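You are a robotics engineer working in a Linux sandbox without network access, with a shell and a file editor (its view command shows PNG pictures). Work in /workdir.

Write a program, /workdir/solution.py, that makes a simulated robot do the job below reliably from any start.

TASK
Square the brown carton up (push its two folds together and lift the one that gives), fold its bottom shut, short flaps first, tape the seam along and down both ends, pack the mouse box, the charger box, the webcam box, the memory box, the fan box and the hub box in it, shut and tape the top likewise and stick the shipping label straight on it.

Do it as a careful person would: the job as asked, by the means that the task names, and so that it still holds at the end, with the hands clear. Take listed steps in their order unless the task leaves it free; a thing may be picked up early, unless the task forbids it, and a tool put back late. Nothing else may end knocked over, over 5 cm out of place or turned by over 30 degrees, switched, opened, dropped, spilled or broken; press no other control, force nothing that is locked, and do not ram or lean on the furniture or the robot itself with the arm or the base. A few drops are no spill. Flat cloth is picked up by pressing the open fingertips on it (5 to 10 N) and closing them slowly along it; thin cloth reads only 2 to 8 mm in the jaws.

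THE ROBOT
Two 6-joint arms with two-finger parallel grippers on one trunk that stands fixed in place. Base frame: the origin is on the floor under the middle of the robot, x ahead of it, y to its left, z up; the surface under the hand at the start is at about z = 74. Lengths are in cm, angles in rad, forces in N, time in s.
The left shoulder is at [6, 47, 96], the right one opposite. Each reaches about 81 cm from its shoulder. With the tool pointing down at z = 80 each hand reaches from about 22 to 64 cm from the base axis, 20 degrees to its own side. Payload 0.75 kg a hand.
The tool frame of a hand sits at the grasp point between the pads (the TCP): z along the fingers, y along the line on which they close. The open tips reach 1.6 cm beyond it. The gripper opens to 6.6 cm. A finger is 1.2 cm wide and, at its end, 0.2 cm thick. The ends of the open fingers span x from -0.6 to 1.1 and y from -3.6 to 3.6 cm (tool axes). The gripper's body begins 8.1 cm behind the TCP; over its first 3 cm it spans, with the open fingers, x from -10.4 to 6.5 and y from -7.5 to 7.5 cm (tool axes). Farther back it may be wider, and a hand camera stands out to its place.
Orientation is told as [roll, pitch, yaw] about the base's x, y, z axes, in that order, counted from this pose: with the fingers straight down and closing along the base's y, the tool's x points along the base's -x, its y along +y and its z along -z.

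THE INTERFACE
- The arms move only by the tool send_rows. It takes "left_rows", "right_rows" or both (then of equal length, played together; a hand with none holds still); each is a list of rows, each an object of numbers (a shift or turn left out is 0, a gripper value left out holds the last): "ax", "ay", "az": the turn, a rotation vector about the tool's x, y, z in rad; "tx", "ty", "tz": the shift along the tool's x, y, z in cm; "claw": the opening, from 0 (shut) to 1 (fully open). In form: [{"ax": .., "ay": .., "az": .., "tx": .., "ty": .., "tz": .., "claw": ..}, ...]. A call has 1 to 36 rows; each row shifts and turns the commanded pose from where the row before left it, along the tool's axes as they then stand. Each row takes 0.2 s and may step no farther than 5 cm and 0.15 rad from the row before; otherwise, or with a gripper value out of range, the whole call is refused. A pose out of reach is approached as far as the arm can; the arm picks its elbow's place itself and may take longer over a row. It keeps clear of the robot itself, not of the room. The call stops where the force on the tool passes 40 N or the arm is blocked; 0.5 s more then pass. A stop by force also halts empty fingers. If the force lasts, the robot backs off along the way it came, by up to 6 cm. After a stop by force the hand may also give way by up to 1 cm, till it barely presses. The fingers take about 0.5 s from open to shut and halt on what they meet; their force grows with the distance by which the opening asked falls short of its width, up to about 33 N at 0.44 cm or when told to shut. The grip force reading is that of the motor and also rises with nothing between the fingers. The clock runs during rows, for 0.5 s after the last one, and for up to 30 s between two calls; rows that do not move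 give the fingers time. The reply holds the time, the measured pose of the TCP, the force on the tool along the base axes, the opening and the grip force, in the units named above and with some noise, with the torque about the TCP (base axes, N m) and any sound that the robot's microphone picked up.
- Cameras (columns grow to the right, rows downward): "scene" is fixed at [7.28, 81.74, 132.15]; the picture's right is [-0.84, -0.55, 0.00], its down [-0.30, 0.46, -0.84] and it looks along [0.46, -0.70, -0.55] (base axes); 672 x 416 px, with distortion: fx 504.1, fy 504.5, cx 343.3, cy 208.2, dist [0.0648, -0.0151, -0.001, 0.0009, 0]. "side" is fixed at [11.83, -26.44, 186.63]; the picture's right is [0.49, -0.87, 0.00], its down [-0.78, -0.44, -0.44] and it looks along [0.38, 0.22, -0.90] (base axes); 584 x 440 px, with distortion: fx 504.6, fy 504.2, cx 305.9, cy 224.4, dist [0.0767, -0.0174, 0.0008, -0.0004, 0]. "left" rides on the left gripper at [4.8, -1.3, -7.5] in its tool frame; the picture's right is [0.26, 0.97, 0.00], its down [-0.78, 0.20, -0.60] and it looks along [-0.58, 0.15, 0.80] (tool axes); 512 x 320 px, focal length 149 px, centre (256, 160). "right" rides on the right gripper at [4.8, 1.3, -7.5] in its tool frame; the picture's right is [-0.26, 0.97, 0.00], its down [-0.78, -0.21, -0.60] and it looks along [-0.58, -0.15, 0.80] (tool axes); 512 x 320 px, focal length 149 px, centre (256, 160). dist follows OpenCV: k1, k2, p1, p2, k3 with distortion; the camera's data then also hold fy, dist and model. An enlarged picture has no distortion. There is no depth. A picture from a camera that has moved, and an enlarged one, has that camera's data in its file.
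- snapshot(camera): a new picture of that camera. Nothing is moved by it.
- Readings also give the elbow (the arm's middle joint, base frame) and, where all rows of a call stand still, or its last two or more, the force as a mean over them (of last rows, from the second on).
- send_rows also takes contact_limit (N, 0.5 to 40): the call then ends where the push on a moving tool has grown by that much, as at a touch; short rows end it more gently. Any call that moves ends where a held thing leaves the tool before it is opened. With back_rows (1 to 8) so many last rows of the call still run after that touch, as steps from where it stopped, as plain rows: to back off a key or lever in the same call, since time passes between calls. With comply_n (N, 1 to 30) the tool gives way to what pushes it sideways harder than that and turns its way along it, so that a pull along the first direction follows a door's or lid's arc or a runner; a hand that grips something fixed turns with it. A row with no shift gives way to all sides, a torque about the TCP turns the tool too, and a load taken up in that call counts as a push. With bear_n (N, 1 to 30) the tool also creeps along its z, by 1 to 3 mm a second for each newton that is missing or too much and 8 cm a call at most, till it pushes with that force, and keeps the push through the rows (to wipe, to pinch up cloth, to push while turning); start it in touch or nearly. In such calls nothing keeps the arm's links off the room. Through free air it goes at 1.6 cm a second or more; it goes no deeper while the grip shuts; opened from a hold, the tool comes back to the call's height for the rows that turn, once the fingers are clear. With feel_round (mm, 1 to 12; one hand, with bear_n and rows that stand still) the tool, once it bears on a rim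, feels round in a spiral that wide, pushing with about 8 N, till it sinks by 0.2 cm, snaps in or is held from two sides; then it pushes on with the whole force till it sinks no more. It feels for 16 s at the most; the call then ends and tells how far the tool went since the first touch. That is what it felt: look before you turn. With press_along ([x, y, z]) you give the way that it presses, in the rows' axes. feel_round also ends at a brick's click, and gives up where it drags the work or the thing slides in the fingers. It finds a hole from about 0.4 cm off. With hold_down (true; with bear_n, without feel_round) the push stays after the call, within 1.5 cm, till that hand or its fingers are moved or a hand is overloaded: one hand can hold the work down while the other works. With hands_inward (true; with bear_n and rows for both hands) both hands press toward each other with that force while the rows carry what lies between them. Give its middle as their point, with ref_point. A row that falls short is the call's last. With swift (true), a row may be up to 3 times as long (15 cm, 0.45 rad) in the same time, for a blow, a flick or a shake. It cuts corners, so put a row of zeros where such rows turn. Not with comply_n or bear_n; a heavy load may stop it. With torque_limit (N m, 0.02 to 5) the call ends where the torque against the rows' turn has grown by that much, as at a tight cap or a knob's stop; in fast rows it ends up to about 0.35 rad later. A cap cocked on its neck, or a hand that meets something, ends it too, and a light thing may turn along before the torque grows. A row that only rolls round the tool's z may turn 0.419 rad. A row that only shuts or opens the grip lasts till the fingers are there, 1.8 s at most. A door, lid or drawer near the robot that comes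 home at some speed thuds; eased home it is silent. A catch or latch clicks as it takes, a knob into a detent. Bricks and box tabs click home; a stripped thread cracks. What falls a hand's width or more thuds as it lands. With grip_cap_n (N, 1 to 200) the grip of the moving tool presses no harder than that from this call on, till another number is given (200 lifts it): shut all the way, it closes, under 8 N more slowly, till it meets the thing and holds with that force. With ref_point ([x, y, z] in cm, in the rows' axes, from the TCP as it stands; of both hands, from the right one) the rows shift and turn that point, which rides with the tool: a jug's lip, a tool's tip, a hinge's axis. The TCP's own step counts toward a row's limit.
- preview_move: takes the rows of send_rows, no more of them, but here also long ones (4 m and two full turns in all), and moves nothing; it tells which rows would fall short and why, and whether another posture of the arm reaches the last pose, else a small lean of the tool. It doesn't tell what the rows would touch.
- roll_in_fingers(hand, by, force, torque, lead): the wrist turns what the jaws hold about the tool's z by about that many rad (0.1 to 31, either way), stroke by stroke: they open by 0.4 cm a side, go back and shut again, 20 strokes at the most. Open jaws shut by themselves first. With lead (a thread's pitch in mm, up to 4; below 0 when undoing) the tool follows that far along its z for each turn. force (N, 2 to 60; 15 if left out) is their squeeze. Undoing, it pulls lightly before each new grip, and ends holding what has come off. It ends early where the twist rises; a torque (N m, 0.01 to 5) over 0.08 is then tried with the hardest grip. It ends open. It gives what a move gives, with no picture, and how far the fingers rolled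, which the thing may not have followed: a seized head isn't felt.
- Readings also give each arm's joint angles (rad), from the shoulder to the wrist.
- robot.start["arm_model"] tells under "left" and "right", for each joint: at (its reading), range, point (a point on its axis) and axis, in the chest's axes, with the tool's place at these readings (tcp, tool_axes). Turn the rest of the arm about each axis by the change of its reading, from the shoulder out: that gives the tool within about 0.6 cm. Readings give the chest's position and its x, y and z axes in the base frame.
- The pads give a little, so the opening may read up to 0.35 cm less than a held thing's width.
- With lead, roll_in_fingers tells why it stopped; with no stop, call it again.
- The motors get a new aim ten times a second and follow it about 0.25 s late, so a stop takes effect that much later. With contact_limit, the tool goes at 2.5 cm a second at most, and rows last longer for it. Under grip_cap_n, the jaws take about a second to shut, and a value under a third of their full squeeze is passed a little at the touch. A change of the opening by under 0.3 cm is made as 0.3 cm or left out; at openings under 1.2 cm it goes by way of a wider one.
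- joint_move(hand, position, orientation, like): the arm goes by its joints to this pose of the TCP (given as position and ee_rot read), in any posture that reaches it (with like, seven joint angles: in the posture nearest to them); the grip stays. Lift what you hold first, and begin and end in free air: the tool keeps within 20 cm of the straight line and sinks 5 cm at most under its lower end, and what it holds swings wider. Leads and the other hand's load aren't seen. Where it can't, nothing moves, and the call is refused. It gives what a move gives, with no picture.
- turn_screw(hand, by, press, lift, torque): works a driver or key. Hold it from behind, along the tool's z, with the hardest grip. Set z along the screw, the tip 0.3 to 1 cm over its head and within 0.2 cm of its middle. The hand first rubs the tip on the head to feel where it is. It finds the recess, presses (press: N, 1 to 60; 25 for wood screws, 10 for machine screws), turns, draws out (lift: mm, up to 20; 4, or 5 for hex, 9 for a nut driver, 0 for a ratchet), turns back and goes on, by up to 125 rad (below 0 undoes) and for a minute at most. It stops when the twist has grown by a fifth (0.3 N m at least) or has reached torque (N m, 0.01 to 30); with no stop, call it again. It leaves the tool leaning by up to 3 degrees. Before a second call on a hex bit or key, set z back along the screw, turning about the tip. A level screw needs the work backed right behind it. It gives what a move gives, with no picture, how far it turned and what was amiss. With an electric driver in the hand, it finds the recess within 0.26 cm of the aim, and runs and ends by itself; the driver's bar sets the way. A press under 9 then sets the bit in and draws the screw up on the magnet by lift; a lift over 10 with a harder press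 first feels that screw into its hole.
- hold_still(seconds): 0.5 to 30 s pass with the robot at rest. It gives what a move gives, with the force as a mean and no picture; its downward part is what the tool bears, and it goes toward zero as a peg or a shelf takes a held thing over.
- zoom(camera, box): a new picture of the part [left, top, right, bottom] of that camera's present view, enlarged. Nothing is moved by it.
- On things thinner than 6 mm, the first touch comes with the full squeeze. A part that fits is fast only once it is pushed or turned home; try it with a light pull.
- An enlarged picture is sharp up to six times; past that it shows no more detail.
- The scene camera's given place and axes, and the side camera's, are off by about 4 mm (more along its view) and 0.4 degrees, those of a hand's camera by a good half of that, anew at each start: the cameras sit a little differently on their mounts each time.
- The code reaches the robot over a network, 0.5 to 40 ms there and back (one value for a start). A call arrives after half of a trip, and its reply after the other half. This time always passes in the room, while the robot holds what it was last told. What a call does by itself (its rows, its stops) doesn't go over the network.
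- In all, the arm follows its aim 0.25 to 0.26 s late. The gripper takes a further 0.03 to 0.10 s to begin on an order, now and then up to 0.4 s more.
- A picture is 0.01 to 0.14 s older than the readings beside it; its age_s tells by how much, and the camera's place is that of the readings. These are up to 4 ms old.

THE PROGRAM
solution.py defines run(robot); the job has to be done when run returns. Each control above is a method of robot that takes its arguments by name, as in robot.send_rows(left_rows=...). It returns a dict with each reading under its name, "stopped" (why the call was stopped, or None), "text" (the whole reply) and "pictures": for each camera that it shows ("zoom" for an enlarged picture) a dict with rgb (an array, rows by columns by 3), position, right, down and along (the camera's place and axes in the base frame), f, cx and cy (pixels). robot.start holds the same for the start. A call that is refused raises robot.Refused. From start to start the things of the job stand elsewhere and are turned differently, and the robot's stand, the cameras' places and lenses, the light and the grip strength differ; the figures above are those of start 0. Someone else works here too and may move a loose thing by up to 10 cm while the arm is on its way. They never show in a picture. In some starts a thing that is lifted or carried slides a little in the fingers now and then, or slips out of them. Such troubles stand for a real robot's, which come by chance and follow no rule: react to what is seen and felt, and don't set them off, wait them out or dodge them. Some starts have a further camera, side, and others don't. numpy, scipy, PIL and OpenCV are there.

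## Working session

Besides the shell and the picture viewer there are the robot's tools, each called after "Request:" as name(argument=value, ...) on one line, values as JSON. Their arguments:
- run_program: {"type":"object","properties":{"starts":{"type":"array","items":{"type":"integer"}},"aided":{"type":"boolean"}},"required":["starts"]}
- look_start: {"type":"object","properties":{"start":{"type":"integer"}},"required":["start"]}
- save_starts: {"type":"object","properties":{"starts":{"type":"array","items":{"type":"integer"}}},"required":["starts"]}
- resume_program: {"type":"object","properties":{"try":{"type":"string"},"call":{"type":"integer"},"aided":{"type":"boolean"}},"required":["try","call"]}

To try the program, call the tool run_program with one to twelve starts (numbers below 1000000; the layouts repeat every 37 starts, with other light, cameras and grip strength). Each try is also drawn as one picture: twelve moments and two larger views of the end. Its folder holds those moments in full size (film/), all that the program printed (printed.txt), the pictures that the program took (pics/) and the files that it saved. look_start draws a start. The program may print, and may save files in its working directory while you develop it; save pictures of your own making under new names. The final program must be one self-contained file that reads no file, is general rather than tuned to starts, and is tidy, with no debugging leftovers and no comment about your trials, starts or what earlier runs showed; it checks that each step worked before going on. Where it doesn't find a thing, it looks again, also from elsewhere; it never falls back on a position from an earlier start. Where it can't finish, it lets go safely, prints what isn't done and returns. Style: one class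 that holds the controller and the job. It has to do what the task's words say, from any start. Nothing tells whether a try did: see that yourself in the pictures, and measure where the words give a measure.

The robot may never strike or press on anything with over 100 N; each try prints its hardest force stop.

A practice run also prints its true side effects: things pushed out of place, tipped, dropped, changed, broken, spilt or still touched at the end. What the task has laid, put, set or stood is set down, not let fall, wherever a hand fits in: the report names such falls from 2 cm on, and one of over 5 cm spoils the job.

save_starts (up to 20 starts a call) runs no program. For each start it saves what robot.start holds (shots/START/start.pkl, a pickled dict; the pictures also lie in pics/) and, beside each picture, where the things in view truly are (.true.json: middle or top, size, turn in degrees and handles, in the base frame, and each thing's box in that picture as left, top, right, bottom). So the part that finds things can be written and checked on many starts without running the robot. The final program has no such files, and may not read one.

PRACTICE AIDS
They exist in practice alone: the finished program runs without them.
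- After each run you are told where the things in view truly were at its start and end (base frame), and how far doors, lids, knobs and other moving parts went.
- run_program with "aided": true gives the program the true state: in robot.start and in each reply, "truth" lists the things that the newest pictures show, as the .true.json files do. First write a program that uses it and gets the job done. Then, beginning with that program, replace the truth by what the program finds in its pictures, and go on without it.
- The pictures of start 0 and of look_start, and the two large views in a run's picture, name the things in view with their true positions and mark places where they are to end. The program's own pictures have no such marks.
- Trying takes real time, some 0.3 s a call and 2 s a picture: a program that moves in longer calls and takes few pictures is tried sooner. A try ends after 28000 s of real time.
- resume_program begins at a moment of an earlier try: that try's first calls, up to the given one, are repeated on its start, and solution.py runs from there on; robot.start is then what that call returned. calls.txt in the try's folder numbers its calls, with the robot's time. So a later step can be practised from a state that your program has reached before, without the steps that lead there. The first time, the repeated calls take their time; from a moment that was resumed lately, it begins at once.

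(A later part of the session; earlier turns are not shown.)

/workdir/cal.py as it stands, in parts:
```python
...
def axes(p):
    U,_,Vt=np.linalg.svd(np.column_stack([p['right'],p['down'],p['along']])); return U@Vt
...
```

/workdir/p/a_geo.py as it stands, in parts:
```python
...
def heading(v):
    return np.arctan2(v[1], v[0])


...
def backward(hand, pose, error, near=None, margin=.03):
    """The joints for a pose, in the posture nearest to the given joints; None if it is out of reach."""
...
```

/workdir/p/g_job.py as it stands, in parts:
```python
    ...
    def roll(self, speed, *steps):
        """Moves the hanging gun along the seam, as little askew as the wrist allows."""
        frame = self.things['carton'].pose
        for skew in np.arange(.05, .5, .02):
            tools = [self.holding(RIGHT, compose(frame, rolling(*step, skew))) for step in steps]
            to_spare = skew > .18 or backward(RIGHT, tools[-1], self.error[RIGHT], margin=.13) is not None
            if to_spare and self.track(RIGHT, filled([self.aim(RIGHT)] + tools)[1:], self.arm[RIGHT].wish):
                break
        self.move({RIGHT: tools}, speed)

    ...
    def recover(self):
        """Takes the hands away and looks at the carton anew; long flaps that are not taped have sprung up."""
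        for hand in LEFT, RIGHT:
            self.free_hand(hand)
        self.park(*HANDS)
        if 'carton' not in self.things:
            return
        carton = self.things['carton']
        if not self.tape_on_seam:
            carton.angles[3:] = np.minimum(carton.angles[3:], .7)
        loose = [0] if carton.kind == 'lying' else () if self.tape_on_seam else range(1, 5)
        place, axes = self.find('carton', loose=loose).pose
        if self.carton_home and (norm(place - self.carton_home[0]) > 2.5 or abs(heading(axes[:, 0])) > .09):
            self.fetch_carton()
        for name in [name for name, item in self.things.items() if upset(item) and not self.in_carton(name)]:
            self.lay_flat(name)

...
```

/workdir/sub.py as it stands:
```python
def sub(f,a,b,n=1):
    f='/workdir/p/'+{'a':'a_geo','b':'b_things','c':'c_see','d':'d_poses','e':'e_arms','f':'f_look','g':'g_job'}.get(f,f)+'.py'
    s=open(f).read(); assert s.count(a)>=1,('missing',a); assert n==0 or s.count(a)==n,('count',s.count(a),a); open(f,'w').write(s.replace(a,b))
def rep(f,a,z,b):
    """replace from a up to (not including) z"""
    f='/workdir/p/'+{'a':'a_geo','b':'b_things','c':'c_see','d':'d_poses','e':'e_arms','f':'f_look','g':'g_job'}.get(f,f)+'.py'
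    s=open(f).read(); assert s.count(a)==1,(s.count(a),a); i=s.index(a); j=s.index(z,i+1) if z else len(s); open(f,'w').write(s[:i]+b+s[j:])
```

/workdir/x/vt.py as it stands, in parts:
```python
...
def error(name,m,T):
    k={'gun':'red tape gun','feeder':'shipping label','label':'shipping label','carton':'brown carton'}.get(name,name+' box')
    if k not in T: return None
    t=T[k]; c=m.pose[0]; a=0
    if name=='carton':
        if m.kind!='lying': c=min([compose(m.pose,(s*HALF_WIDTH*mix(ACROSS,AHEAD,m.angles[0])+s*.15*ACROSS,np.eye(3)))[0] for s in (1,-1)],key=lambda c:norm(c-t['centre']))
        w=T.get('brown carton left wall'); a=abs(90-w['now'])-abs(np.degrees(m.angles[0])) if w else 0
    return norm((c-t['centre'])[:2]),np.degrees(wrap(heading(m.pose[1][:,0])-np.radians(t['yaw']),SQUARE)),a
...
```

View /workdir/v/m.png

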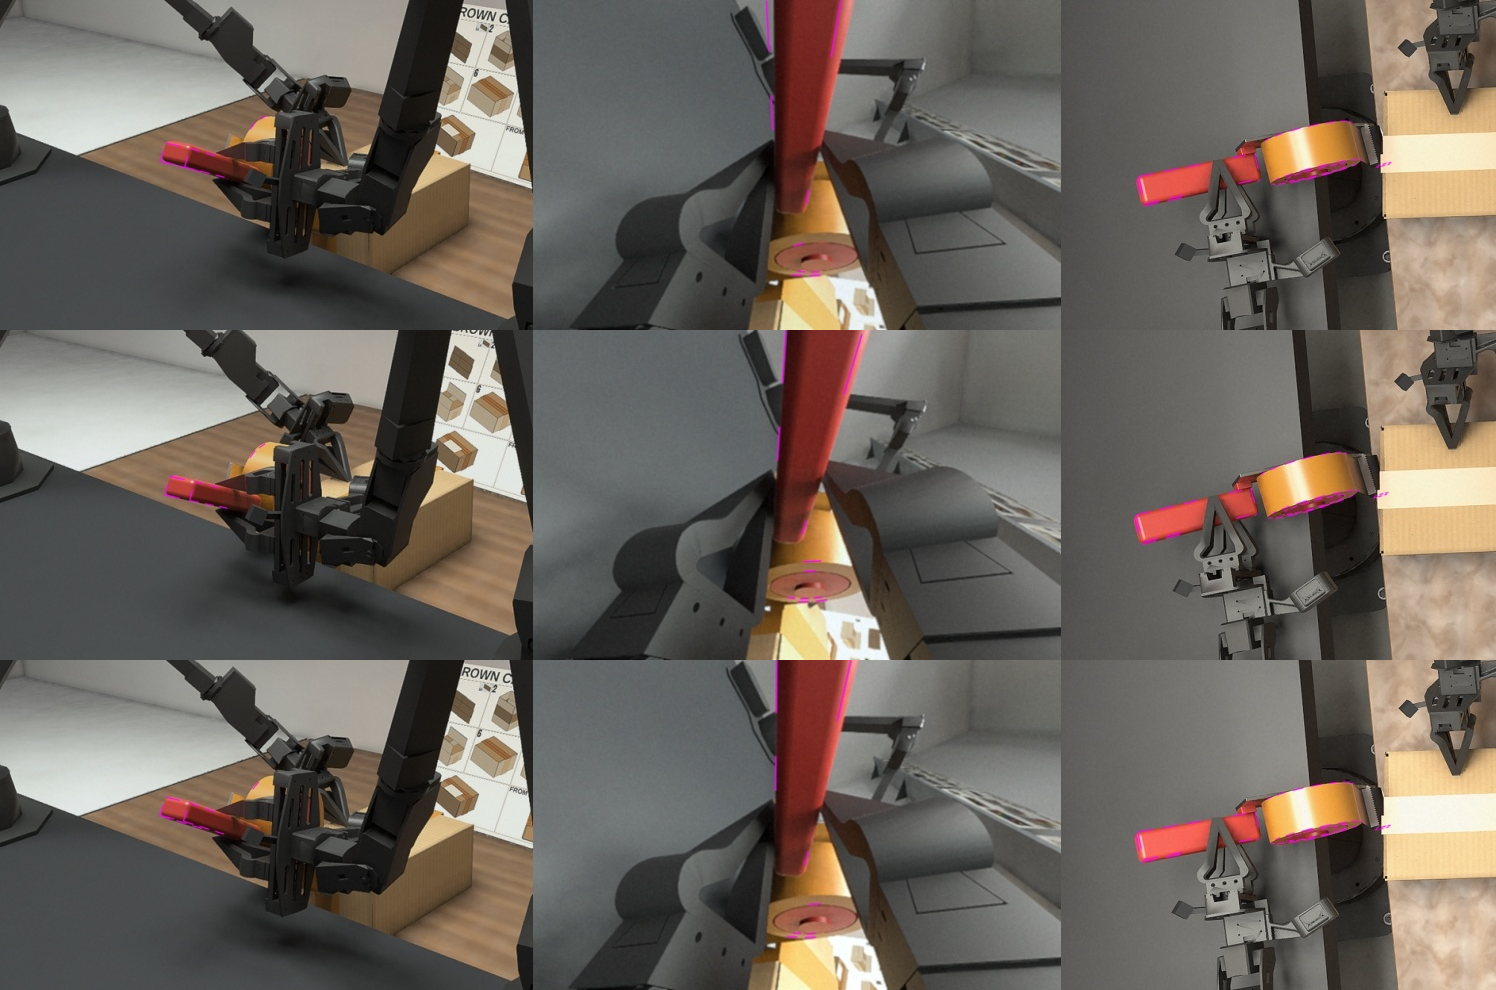

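```bash
cd /workdir && grep -n "HIGHEST =\|LOWEST =\|LOWEST, HIGHEST" p/a_geo.py; grep -n "def backward" -A26 p/a_geo.py; cat x/tol.py | head -40; cat x/q4.py | head -30
```

```text
171:LOWEST = vec(-3.054, -1.815, .5, -3.054, -1.8326, -3.054)
172:HIGHEST = vec(3.054, 1.2217, 3.1067, 3.054, 2.199, 3.054)
192:def backward(hand, pose, error, near=None, margin=.03):
193-    """The joints for a pose, in the posture nearest to the given joints; None if it is out of reach."""
194-    base = turn(error[9:12])
195-    wrist = base.T @ (pose[0] - WRIST_TO_TOOL * pose[1][:, 2] - SHOULDER[hand] - error[6:9])
196-    span = norm(wrist)
197-    if not 5 < span < UPPER_ARM + FOREARM - .15:
198-        return None
199-    lean = np.arctan2(norm(wrist[:2]), wrist[2])
200-    upper = lean - np.arccos((UPPER_ARM ** 2 + span ** 2 - FOREARM ** 2) / (2 * UPPER_ARM * span)) - ELBOW_OFFSET
201-    lower = lean + np.arccos((FOREARM ** 2 + span ** 2 - UPPER_ARM ** 2) / (2 * FOREARM * span))
202-    end = (base @ turn(UP * heading(wrist)) @ turn(ACROSS * (lower - np.pi / 2))).T @ pose[1] @ FLANGE.T
203-    roll, pitch = np.arctan2(end[1, 0], -end[2, 0]), np.arccos(np.clip(end[0, 0], -1, 1))
204-    spin = np.arctan2(end[0, 1], end[0, 2])
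205-    postures = [vec(heading(wrist), upper, lower - upper, *rest) - error[:6]
206-                for rest in ((roll, pitch, spin), (wrap(roll + np.pi), -pitch, wrap(spin + np.pi)))]
207-    joints = postures[0]
208-    if near is not None:
209-        for posture in postures:
210-            posture[3::2] = near[3::2] + wrap(posture[3::2] - near[3::2])
211-        joints = min(postures, key=lambda posture: np.abs(posture - near).sum())
212-    return joints if (joints > LOWEST + margin).all() and (joints < HIGHEST - margin).all() else None
213-
214-
215-def sag_and_friction(hand, joints, load):
216-    """How far the soft joints hang from their aim, and how far they trail it."""
217-    (tool, axes), elbow, wrist, spins = forward(hand, joints)
218-    pivots = np.array([SHOULDER[hand], SHOULDER[hand], elbow, wrist, wrist, wrist])
import sys; sys.argv=sys.argv[:1]+['99']
src=open('dry2.py').read(); exec(src[:src.index('for n in [int')])
import copy as cp
for n in (9,):
  for kind in 'tube','crate':
    print('layout',n,kind)
    for dx,dy in (0,0),(0,4),(-2,3):
        row=''
        for yaw in -15,-12,-9,-6,0,9:
            r=Fake(n); p=r.p=Dry(r); p.lay=cp.deepcopy(LAY[n]); p.worst={}; p.survey(); p.things={k:v for k,v in p.things.items() if k not in BOXES}; p.things['gun'].pose=p.gun_home
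            p.things['carton']=thing(kind,at_height(p.tape_place+(dx,dy,0),74+REST_HEIGHT[kind]),np.radians(yaw),(0,SQUARE,SQUARE,0,0)); p.check_tape=lambda:0
            p.play=lambda *a,**k: Packer.play(p,*a,**k)
            try: p.tape_seam(); row+='   . '
            except RuntimeError as e: row+='%5s'%([x.lineno for x in traceback.extract_tb(e.__traceback__) if x.name=='tape_seam'][0])
        print('  %2d %2d'%(dx,dy),row,flush=True)
import glob,pickle,sys
exec(''.join(open(f).read() for f in sorted(glob.glob('/workdir/p/[a-z]_*.py'))))
np.set_printoptions(precision=2,suppress=True,linewidth=170)
print(PLATFORM[:,:2])
def rolling(along, height, tilt,skew=0):
    axes = turn(UP * skew) @ axes_from(-ACROSS, mix(-UP, AHEAD, np.radians(tilt)))
    return vec(along, 0, LID + height) - axes @ ROLLER, axes
for x,y in (38,-1),(38,-6),(37,-6),(38,-9),(37,-9):
  for z in 87.1,79.2:
    o='%s %s z%s '%(x,y,z)
    for tilt,skew in (62,.046),(56,.046),(56,.09),(62,.09):
        p=compose(compose((vec(x,y,z),np.eye(3)),rolling(-13.3,-2.5,tilt,skew)),AT_HANDLE)
        q=backward(RIGHT,p,NO_ERROR,vec(1,0,2,2.9,1,0),margin=-1); o+=' q4 %.3f q5 %.2f'%(q[3],q[4])
    for tilt in 6,10,14:
        p=compose(compose((vec(x,y,z),np.eye(3)),rolling(13.3,-2.5,tilt,0)),AT_HANDLE)
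        q=backward(RIGHT,p,NO_ERROR,vec(1,0,2,2.,1,0),margin=-1); _,el,wr,_=forward(RIGHT,q); S=SHOULDER[RIGHT]
        o+=' | T%.1f sag%.3f'%(1.53*norm((wr-S)[:2])+.85*norm((p[0]-S)[:2]),sag_and_friction(RIGHT,q,4.4)[0][1])
    print(o)
import os
for r in sorted(glob.glob('runs/08[35]_*')):
    if os.path.exists(r+'/s1.pkl'):
        d=pickle.load(open(r+'/s1.pkl','rb'))[0]; print(r,np.degrees(d['error'][RIGHT][:6]),d.get('wood_end'))
```

```bash
cd /workdir && cat > /tmp/e.py <<'E'
from sub import *
sub('g','''            to_spare = skew > .18 or backward(RIGHT, tools[-1], self.error[RIGHT], margin=.13) is not None
''','''            margin = np.interp(skew, (.05, .09, .2), (.13, .07, .03))
            to_spare = backward(RIGHT, tools[-1], self.error[RIGHT], self.arm[RIGHT].wish, margin) is not None
''')
sub('g','or abs(heading(axes[:, 0])) > .09):','or not -.06 < heading(axes[:, 0]) < .09):')
E
PYTHONPATH=. python3 /tmp/e.py; awk 'length>120 {print FILENAME": "FNR}' p/*.py; ./build state=/workdir/runs/122_start347/e715.pkl from=16 to=17 pre=rec0 v=0; python3 x/tol.py
```

```text
layout 9 tube
   0  0    .    .    .    .    .    . 
   0  4    .    .    .    .    .    . 
  -2  3    .    .    .    .    .    . 
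layout 9 crate
   0  0    .    .    .    .    .    . 
   0  4    .    .    .    .    .    . 
  -2  3  2076   .    .    .    .    . 
```

Request:
resume_program(try="122_start347", call=715, aided=true)

```text
start 347: the program ran to its end; ended at 1194 s after 131 calls; force stops 0; side effects: none; picture: runs/126_start347/film.png
truly, at the start (base frame, cm): mouse box middle [38.3, 47.8, 75.9], turned 64.0 degrees; brown carton inside top [42.6, 4.0, 82.3], turned -83.0 degrees; charger box middle [60.6, 35.9, 75.7], turned -113.0 degrees; webcam box middle [57.0, 26.3, 76.3], turned -121.0 degrees; memory box middle [46.4, 36.6, 75.0], turned 88.0 degrees; fan box middle [43.7, 20.8, 75.2], turned -85.0 degrees; hub box middle [35.7, 27.0, 75.2], turned -25.0 degrees; shipping label middle [59.3, -50.2, 81.5], turned -117.0 degrees; brown carton left bottom flap middle [38.0, 6.5, 74.8], turned to 0.0 degrees (shut 90.0, open 0.0); brown carton back bottom flap middle [39.8, -12.5, 75.1], turned to 0.0 degrees (shut 90.0, open 0.0); brown carton left wall middle [46.7, 7.5, 74.8], turned to 2.0 degrees (shut 90.0, open 0.0); brown carton front bottom flap middle [37.9, 3.4, 74.2], turned to 0.0 degrees (shut 90.0, open 0.0); brown carton right bottom flap middle [40.5, -15.4, 74.5], turned to -0.0 degrees (shut 90.0, open 0.0); brown carton left top flap middle [55.4, 8.4, 74.8], turned to 0.0 degrees (shut 90.0, open 0.0); brown carton back wall middle [48.8, -11.4, 75.1], turned to 178.0 degrees (shut 90.0, open 0.0); brown carton front top flap middle [56.1, 5.5, 74.2], turned to 0.0 degrees (shut 90.0, open 0.0)
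truly, at the end (base frame, cm): brown carton middle [37.3, -13.5, 79.2], turned 179.0 degrees; shipping label middle [59.3, -50.2, 81.5], turned -117.0 degrees; red tape gun middle [43.7, -31.6, 76.9], turned -6.0 degrees; label feeder middle [61.6, -51.4, 77.7], turned -117.0 degrees
truly, parts that move: brown carton left bottom flap turns from 90 (shut) to 0 (open) degrees: 0 at the start, 0 to 0 on the way, 0 at the end; brown carton back bottom flap turns from 90 (shut) to 0 (open) degrees: 0 at the start, 0 to 90 on the way, 90 at the end; brown carton left wall turns from 90 (shut) to 0 (open) degrees: 2 at the start, 2 to 91.1 on the way, 91.1 at the end; brown carton front bottom flap turns from 90 (shut) to 0 (open) degrees: 0 at the start, 0 to 90 on the way, 90 at the end; brown carton right bottom flap turns from 90 (shut) to 0 (open) degrees: -0 at the start, -0 to 89.7 on the way, 89.7 at the end; brown carton left top flap turns from 90 (shut) to 0 (open) degrees: 0 at the start, 0 to 90.1 on the way, 90 at the end; brown carton back wall turns from 90 (shut) to 0 (open) degrees: 178 at the start, 88.9 to 178 on the way, 88.9 at the end; brown carton front top flap turns from 90 (shut) to 0 (open) degrees: 0 at the start, 0 to 90.3 on the way, 90.2 at the end
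```

```bash
cd /workdir && cat runs/126_start347/log.txt | grep -v "spot gun" | sed 's/ba[btw]=[^ ]* //g; s/fr[bt]=[^ ]* //g; s/\(le\|ri\)[btw]=[^ ]* //g' | cut -c1-170; python3 x/skew.py 126
```

```text
RECOVER 715
   725 MISS gun gun [ 40.38 -32.62  81.4 ] yaw -7.3 q0.64 c0.31 moved 1.1 | err [0.18 0.38 4.5 ] 0.7 tilt 0 | <genexpr>:1238 spot_fallen:1239 find_fallen:1269
   729 spot carton crate [37.84 -4.8  79.2 ] yaw -4.9 [ 1. 88. 87. 28. 30.] q0.92 c0.52 moved 1.4 | err [-0.23 -0.1   0.  ] 0.1 | recover:2224 recover:2359 <module>:1
   733 spot carton crate [37.81 -4.82 79.2 ] yaw -4.8 [ 1. 88. 87. 28. 30.] q0.91 c0.53 moved 0.0 | err [-0.24 -0.13  0.  ] 0.2 | hover:1279 fetch_carton:2205 recover:222
   741 spot carton crate [37.46 -5.74 79.21] yaw -0.6 [ 1. 88. 87. 28. 30.] q0.91 c0.58 moved 0.1 | err [-0.21 -0.09  0.01] 0.4 | fetch_carton:2210 recover:2226 recover:2
STEP 16 shut and tape the top  call 742 t 1047 real 25
   748 spot carton crate [37.39 -5.72 79.21] yaw -0.6 [ 1. 88. 87. 28. 30.] q0.89 c0.56 moved 0.1 | err [-0.27 -0.06  0.  ] 0.4 | hover:1279 close_long_flaps:1793 tape_se
   754 spot carton crate [37.5  -5.66 79.21] yaw -0.6 [ 1. 90. 90. 90. 90.] q0.92 c0.65 moved 0.1 | err [-0.15 -0.01  0.  ] 0.4 | close_long_flaps:1798 tape_seam:2059
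   761 spot carton crate [37.45 -5.74 79.2 ] yaw -0.7 [ 1. 90. 90. 90. 90.] q0.91 c0.57 moved 0.1 | err [-0.21 -0.09 -0.  ] 0.3 | check_seam:1809 close_long_flaps:1805 ta
   777 gauge gun slid [ 0.09  0.12 -0.1 ] [0.  1.3 1. ] w 2.18 | err [-0.1  -0.15 -0.11] -0.0 tilt 92 | gauge_gun:1971 tape_seam:2062
   779 spot carton crate [37.42 -5.77 79.2 ] yaw -0.7 [ 1. 90. 90. 90. 90.] q0.92 c0.58 moved 0.0 | err [-0.33 -0.11 -0.  ] 0.3 | tape_seam:2063
    783 heard: rip
   790 gauge gun slid [ 0.42  0.14 -0.  ] [0.7 0.4 0.2] w 2.66 | err [-0.12 -0.11 -0.15] 0.0 tilt 91 | gauge_gun:1971 tape_end:2019 tape_seam:2064
    792 heard: rip, rip
   796 gauge gun slid [ 0.31 -0.08 -0.01] [-1.   0.3  0.7] w 2.18 | err [-0.3  -0.12 -0.02] 1.4 tilt 91 | gauge_gun:1971 tape_end:2027 tape_seam:2064
    798 heard: rip
    799 heard: rip
    801 heard: rip, rip, rip
    808 heard: rip
   814 gauge gun slid [ 0.7   0.02 -0.06] [-0.5 -0.3  1.9] w 2.72 | err [ 0.06 -0.13 -0.12] -0.5 tilt 89 | gauge_gun:1971 tape_end:2019 tape_seam:2076
    815 heard: rip
    816 heard: rip, rip
   820 gauge gun slid [0.03 0.12 0.01] [0.4 0.1 0.6] w 2.56 | err [-0.17 -0.21 -0.1 ] -0.4 tilt 91 | gauge_gun:1971 tape_end:2027 tape_seam:2076
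    821 heard: snap
   827 gauge gun slid [0.25 0.14 0.02] [ 0.2  0.3 -0.2] w 2.18 | err [-0.13 -0.18 -0.25] -1.1 tilt 91 | gauge_gun:1971 put_gun_back:1976 tape_seam:2080
   836 spot carton crate [37.38 -5.44 79.2 ] yaw -1.3 [ 1. 90. 90. 90. 90.] q0.74 c0.66 moved 0.3 | err [-0.26 -0.08 -0.  ] -0.3 | tape_seam:2082
   tape [0.13 0.17 0.21 0.44 0.39 0.36 0.35 0.35 0.35 0.35 0.35 0.34 0.34 0.33 0.33 0.33 0.35]
END call 846 t 1194 real 121
1
skew 4.8 126_start347 16 c[37.42 -5.77] yaw -0.7 zup -1.0 w 2.72 slid[ 0.7   0.02 -0.06] [-0.5 -0.3  1.9] tries 1 rips 3 [0.44 0.39 0.36]
```

```bash
cd /workdir && ls && wc -l p/*.py && awk 'length>120' p/*.py | head && cat build | head -80
```

```text
__pycache__
an1.py
an1b.py
an2.py
an3.py
an4.py
an5.py
build
cal.py
cal2.py
cal3.py
camerr.py
des2.py
design.py
dev.py
dry.py
dry2.py
dryall
gg.py
grasp.py
job.py
joints.txt
kin.py
lay.py
lays.py
lg
lib0.py
ln
log.txt
m.py
mkx.py
mont.py
off.py
ortho.py
p
pic.py
pics
px
reach.py
runs
s_flap.py
s_tape.py
s_turn.py
shots
sl
sm
solution.py
st
start0
sub.py
t1.py
t2.py
t_cal.py
t_col.py
t_sur.py
t_tab.py
tail.py
tl
tm
tr.py
tr2.py
v
ver.py
x
   249 p/a_geo.py
    99 p/b_things.py
   344 p/c_see.py
   168 p/d_poses.py
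   308 p/e_arms.py
   192 p/f_look.py
   888 p/g_job.py
  2248 total
#!/usr/bin/env python3
"""./build [final] [run=069_start4 from=3] [to=5] [keep=1] [stop=N] [pre=code]"""
import sys,glob,pickle,re
src=''.join(open(f).read().rstrip('\n')+'\n\n\n' for f in sorted(glob.glob('/workdir/p/[a-z]_*.py')))
src=re.sub(r'\n\n\n(    # -----)',r'\n\n\1',src).rstrip('\n')+'\n'
O={}
for a in sys.argv[1:]:
    k,_,v=a.partition('='); O[k]=int(v) if v.isdigit() else v
if 'final' not in O:
    if 'run' in O:
        O['state']='/workdir/runs/%s/s%d.pkl'%(O['run'],O['from']); print('resume',O['run'],'call',pickle.load(open(O['state'],'rb'))[1])
    if 'tries' in O: src=re.sub(r'RETRIES = \d+','RETRIES = %d'%O['tries'],src)
    src+=open('/workdir/tail.py').read()+'OPT = %r\n'%O
compile(src,'solution.py','exec'); open('/workdir/solution.py','w').write(src)
```

```bash
cd /workdir && cat dryall && (time ./dryall) 2>&1 | tail -70
```

```text
#!/bin/bash
(python3 dry2.py $(seq 0 2 36) > /tmp/a.txt &  python3 dry2.py $(seq 1 2 36) > /tmp/b.txt; wait); sort -n /tmp/a.txt /tmp/b.txt | sed -E 's/calls [0-9]+ rows [0-9]+ [0-9]+s//' | grep -vE '^[0-9]+ ok y0 [0-9]+ *$' | cut -c1-250
0 ok y0 10  bend_past_square/l/table:0.3@1681 bend_past_square/l/plat:0.2@1681
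1 ok y0 9  bend_past_square/l/table:0.3@1681 bend_past_square/l/plat:0.2@1681
2 ok y0 18  bend_past_square/l/table:0.3@1681 bend_past_square/l/plat:0.2@1681
3 ok y0 12  bend_past_square/l/table:0.3@1681 bend_past_square/l/plat:0.2@1681
4 ok y0 9  bend_past_square/l/table:0.3@1681 bend_past_square/l/plat:0.2@1681
5 ok y0 9  bend_past_square/l/table:0.3@1681 bend_past_square/l/plat:0.2@1681
6 ok y0 18  bend_past_square/l/table:0.3@1681 bend_past_square/l/plat:0.2@1681
7 ok y0 14  bend_past_square/l/table:0.3@1681 bend_past_square/l/plat:0.2@1681
8 ok y0 13  bend_past_square/l/table:0.3@1681 bend_past_square/l/plat:0.2@1681
9 ok y0 19  bend_past_square/l/table:0.3@1681 bend_past_square/l/plat:0.2@1681
10 ok y0 17  bend_past_square/l/table:0.3@1681 bend_past_square/l/plat:0.2@1681
11 ok y0 18  bend_past_square/l/table:0.3@1681 bend_past_square/l/plat:0.2@1681
12 ok y0 19  bend_past_square/l/table:0.3@1681 bend_past_square/l/plat:0.2@1681
13 ok y0 18  bend_past_square/l/table:0.3@1681 bend_past_square/l/plat:0.2@1681
14 ok y0 10  bend_past_square/l/table:0.3@1681 bend_past_square/l/plat:0.2@1681
15 ok y0 10  lower_box/l/fan:0.5@1496 set_box_down/l/fan:0.5@1483 bend_past_square/l/table:0.3@1681 bend_past_square/l/plat:0.2@1681
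16 ok y0 19  bend_past_square/l/table:0.3@1681 bend_past_square/l/plat:0.2@1681
17 ok y0 9  bend_past_square/l/table:0.3@1681 bend_past_square/l/plat:0.2@1681
18 ok y0 13  bend_past_square/l/table:0.3@1681 bend_past_square/l/plat:0.2@1681
19 ok y0 21  break_open/l/webcam:0.0@1664 bend_past_square/l/table:0.3@1681 bend_past_square/l/plat:0.2@1681
20 ok y0 16  bend_past_square/l/table:0.3@1681 bend_past_square/l/plat:0.2@1681
21 ok y0 18  bend_past_square/l/table:0.3@1681 bend_past_square/l/plat:0.2@1681
22 ok y0 9  bend_past_square/l/table:0.3@1681 bend_past_square/l/plat:0.2@1681
23 ok y0 17  bend_past_square/l/table:0.3@1681 bend_past_square/l/plat:0.2@1681
24 ok y0 16  bend_past_square/l/table:0.3@1681 bend_past_square/l/plat:0.2@1681
25 ok y0 9  bend_past_square/l/table:0.3@1681 bend_past_square/l/plat:0.2@1681
26 ok y0 12  bend_past_square/l/table:0.3@1681 bend_past_square/l/plat:0.2@1681
27 ok y0 15  break_open/l/mouse:0.4@1667 bend_past_square/l/table:0.3@1681 bend_past_square/l/plat:0.2@1681
28 ok y0 17  bend_past_square/l/table:0.3@1681 bend_past_square/l/plat:0.2@1681
29 ok y0 15  bend_past_square/l/table:0.3@1681 bend_past_square/l/plat:0.2@1681 lay_label/l/arm:0.2@2125
30 ok y0 21  bend_past_square/l/table:0.3@1681 bend_past_square/l/plat:0.2@1681
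31 ok y0 9  bend_past_square/l/table:0.3@1681 bend_past_square/l/plat:0.2@1681
32 ok y0 17  bend_past_square/l/table:0.3@1681 bend_past_square/l/plat:0.2@1681
33 ok y0 9  bend_past_square/l/table:0.3@1681 bend_past_square/l/plat:0.2@1681
34 ok y0 18  bend_past_square/l/table:0.3@1681 bend_past_square/l/plat:0.2@1681
35 ok y0 16  bend_past_square/l/table:0.3@1681 bend_past_square/l/plat:0.2@1681
36 ok y0 9  bend_past_square/l/table:0.3@1681 bend_past_square/l/plat:0.2@1681 peel_label/r/gun:-0.2@2105

real	6m52.630s
user	13m6.017s
sys	0m4.935s
```

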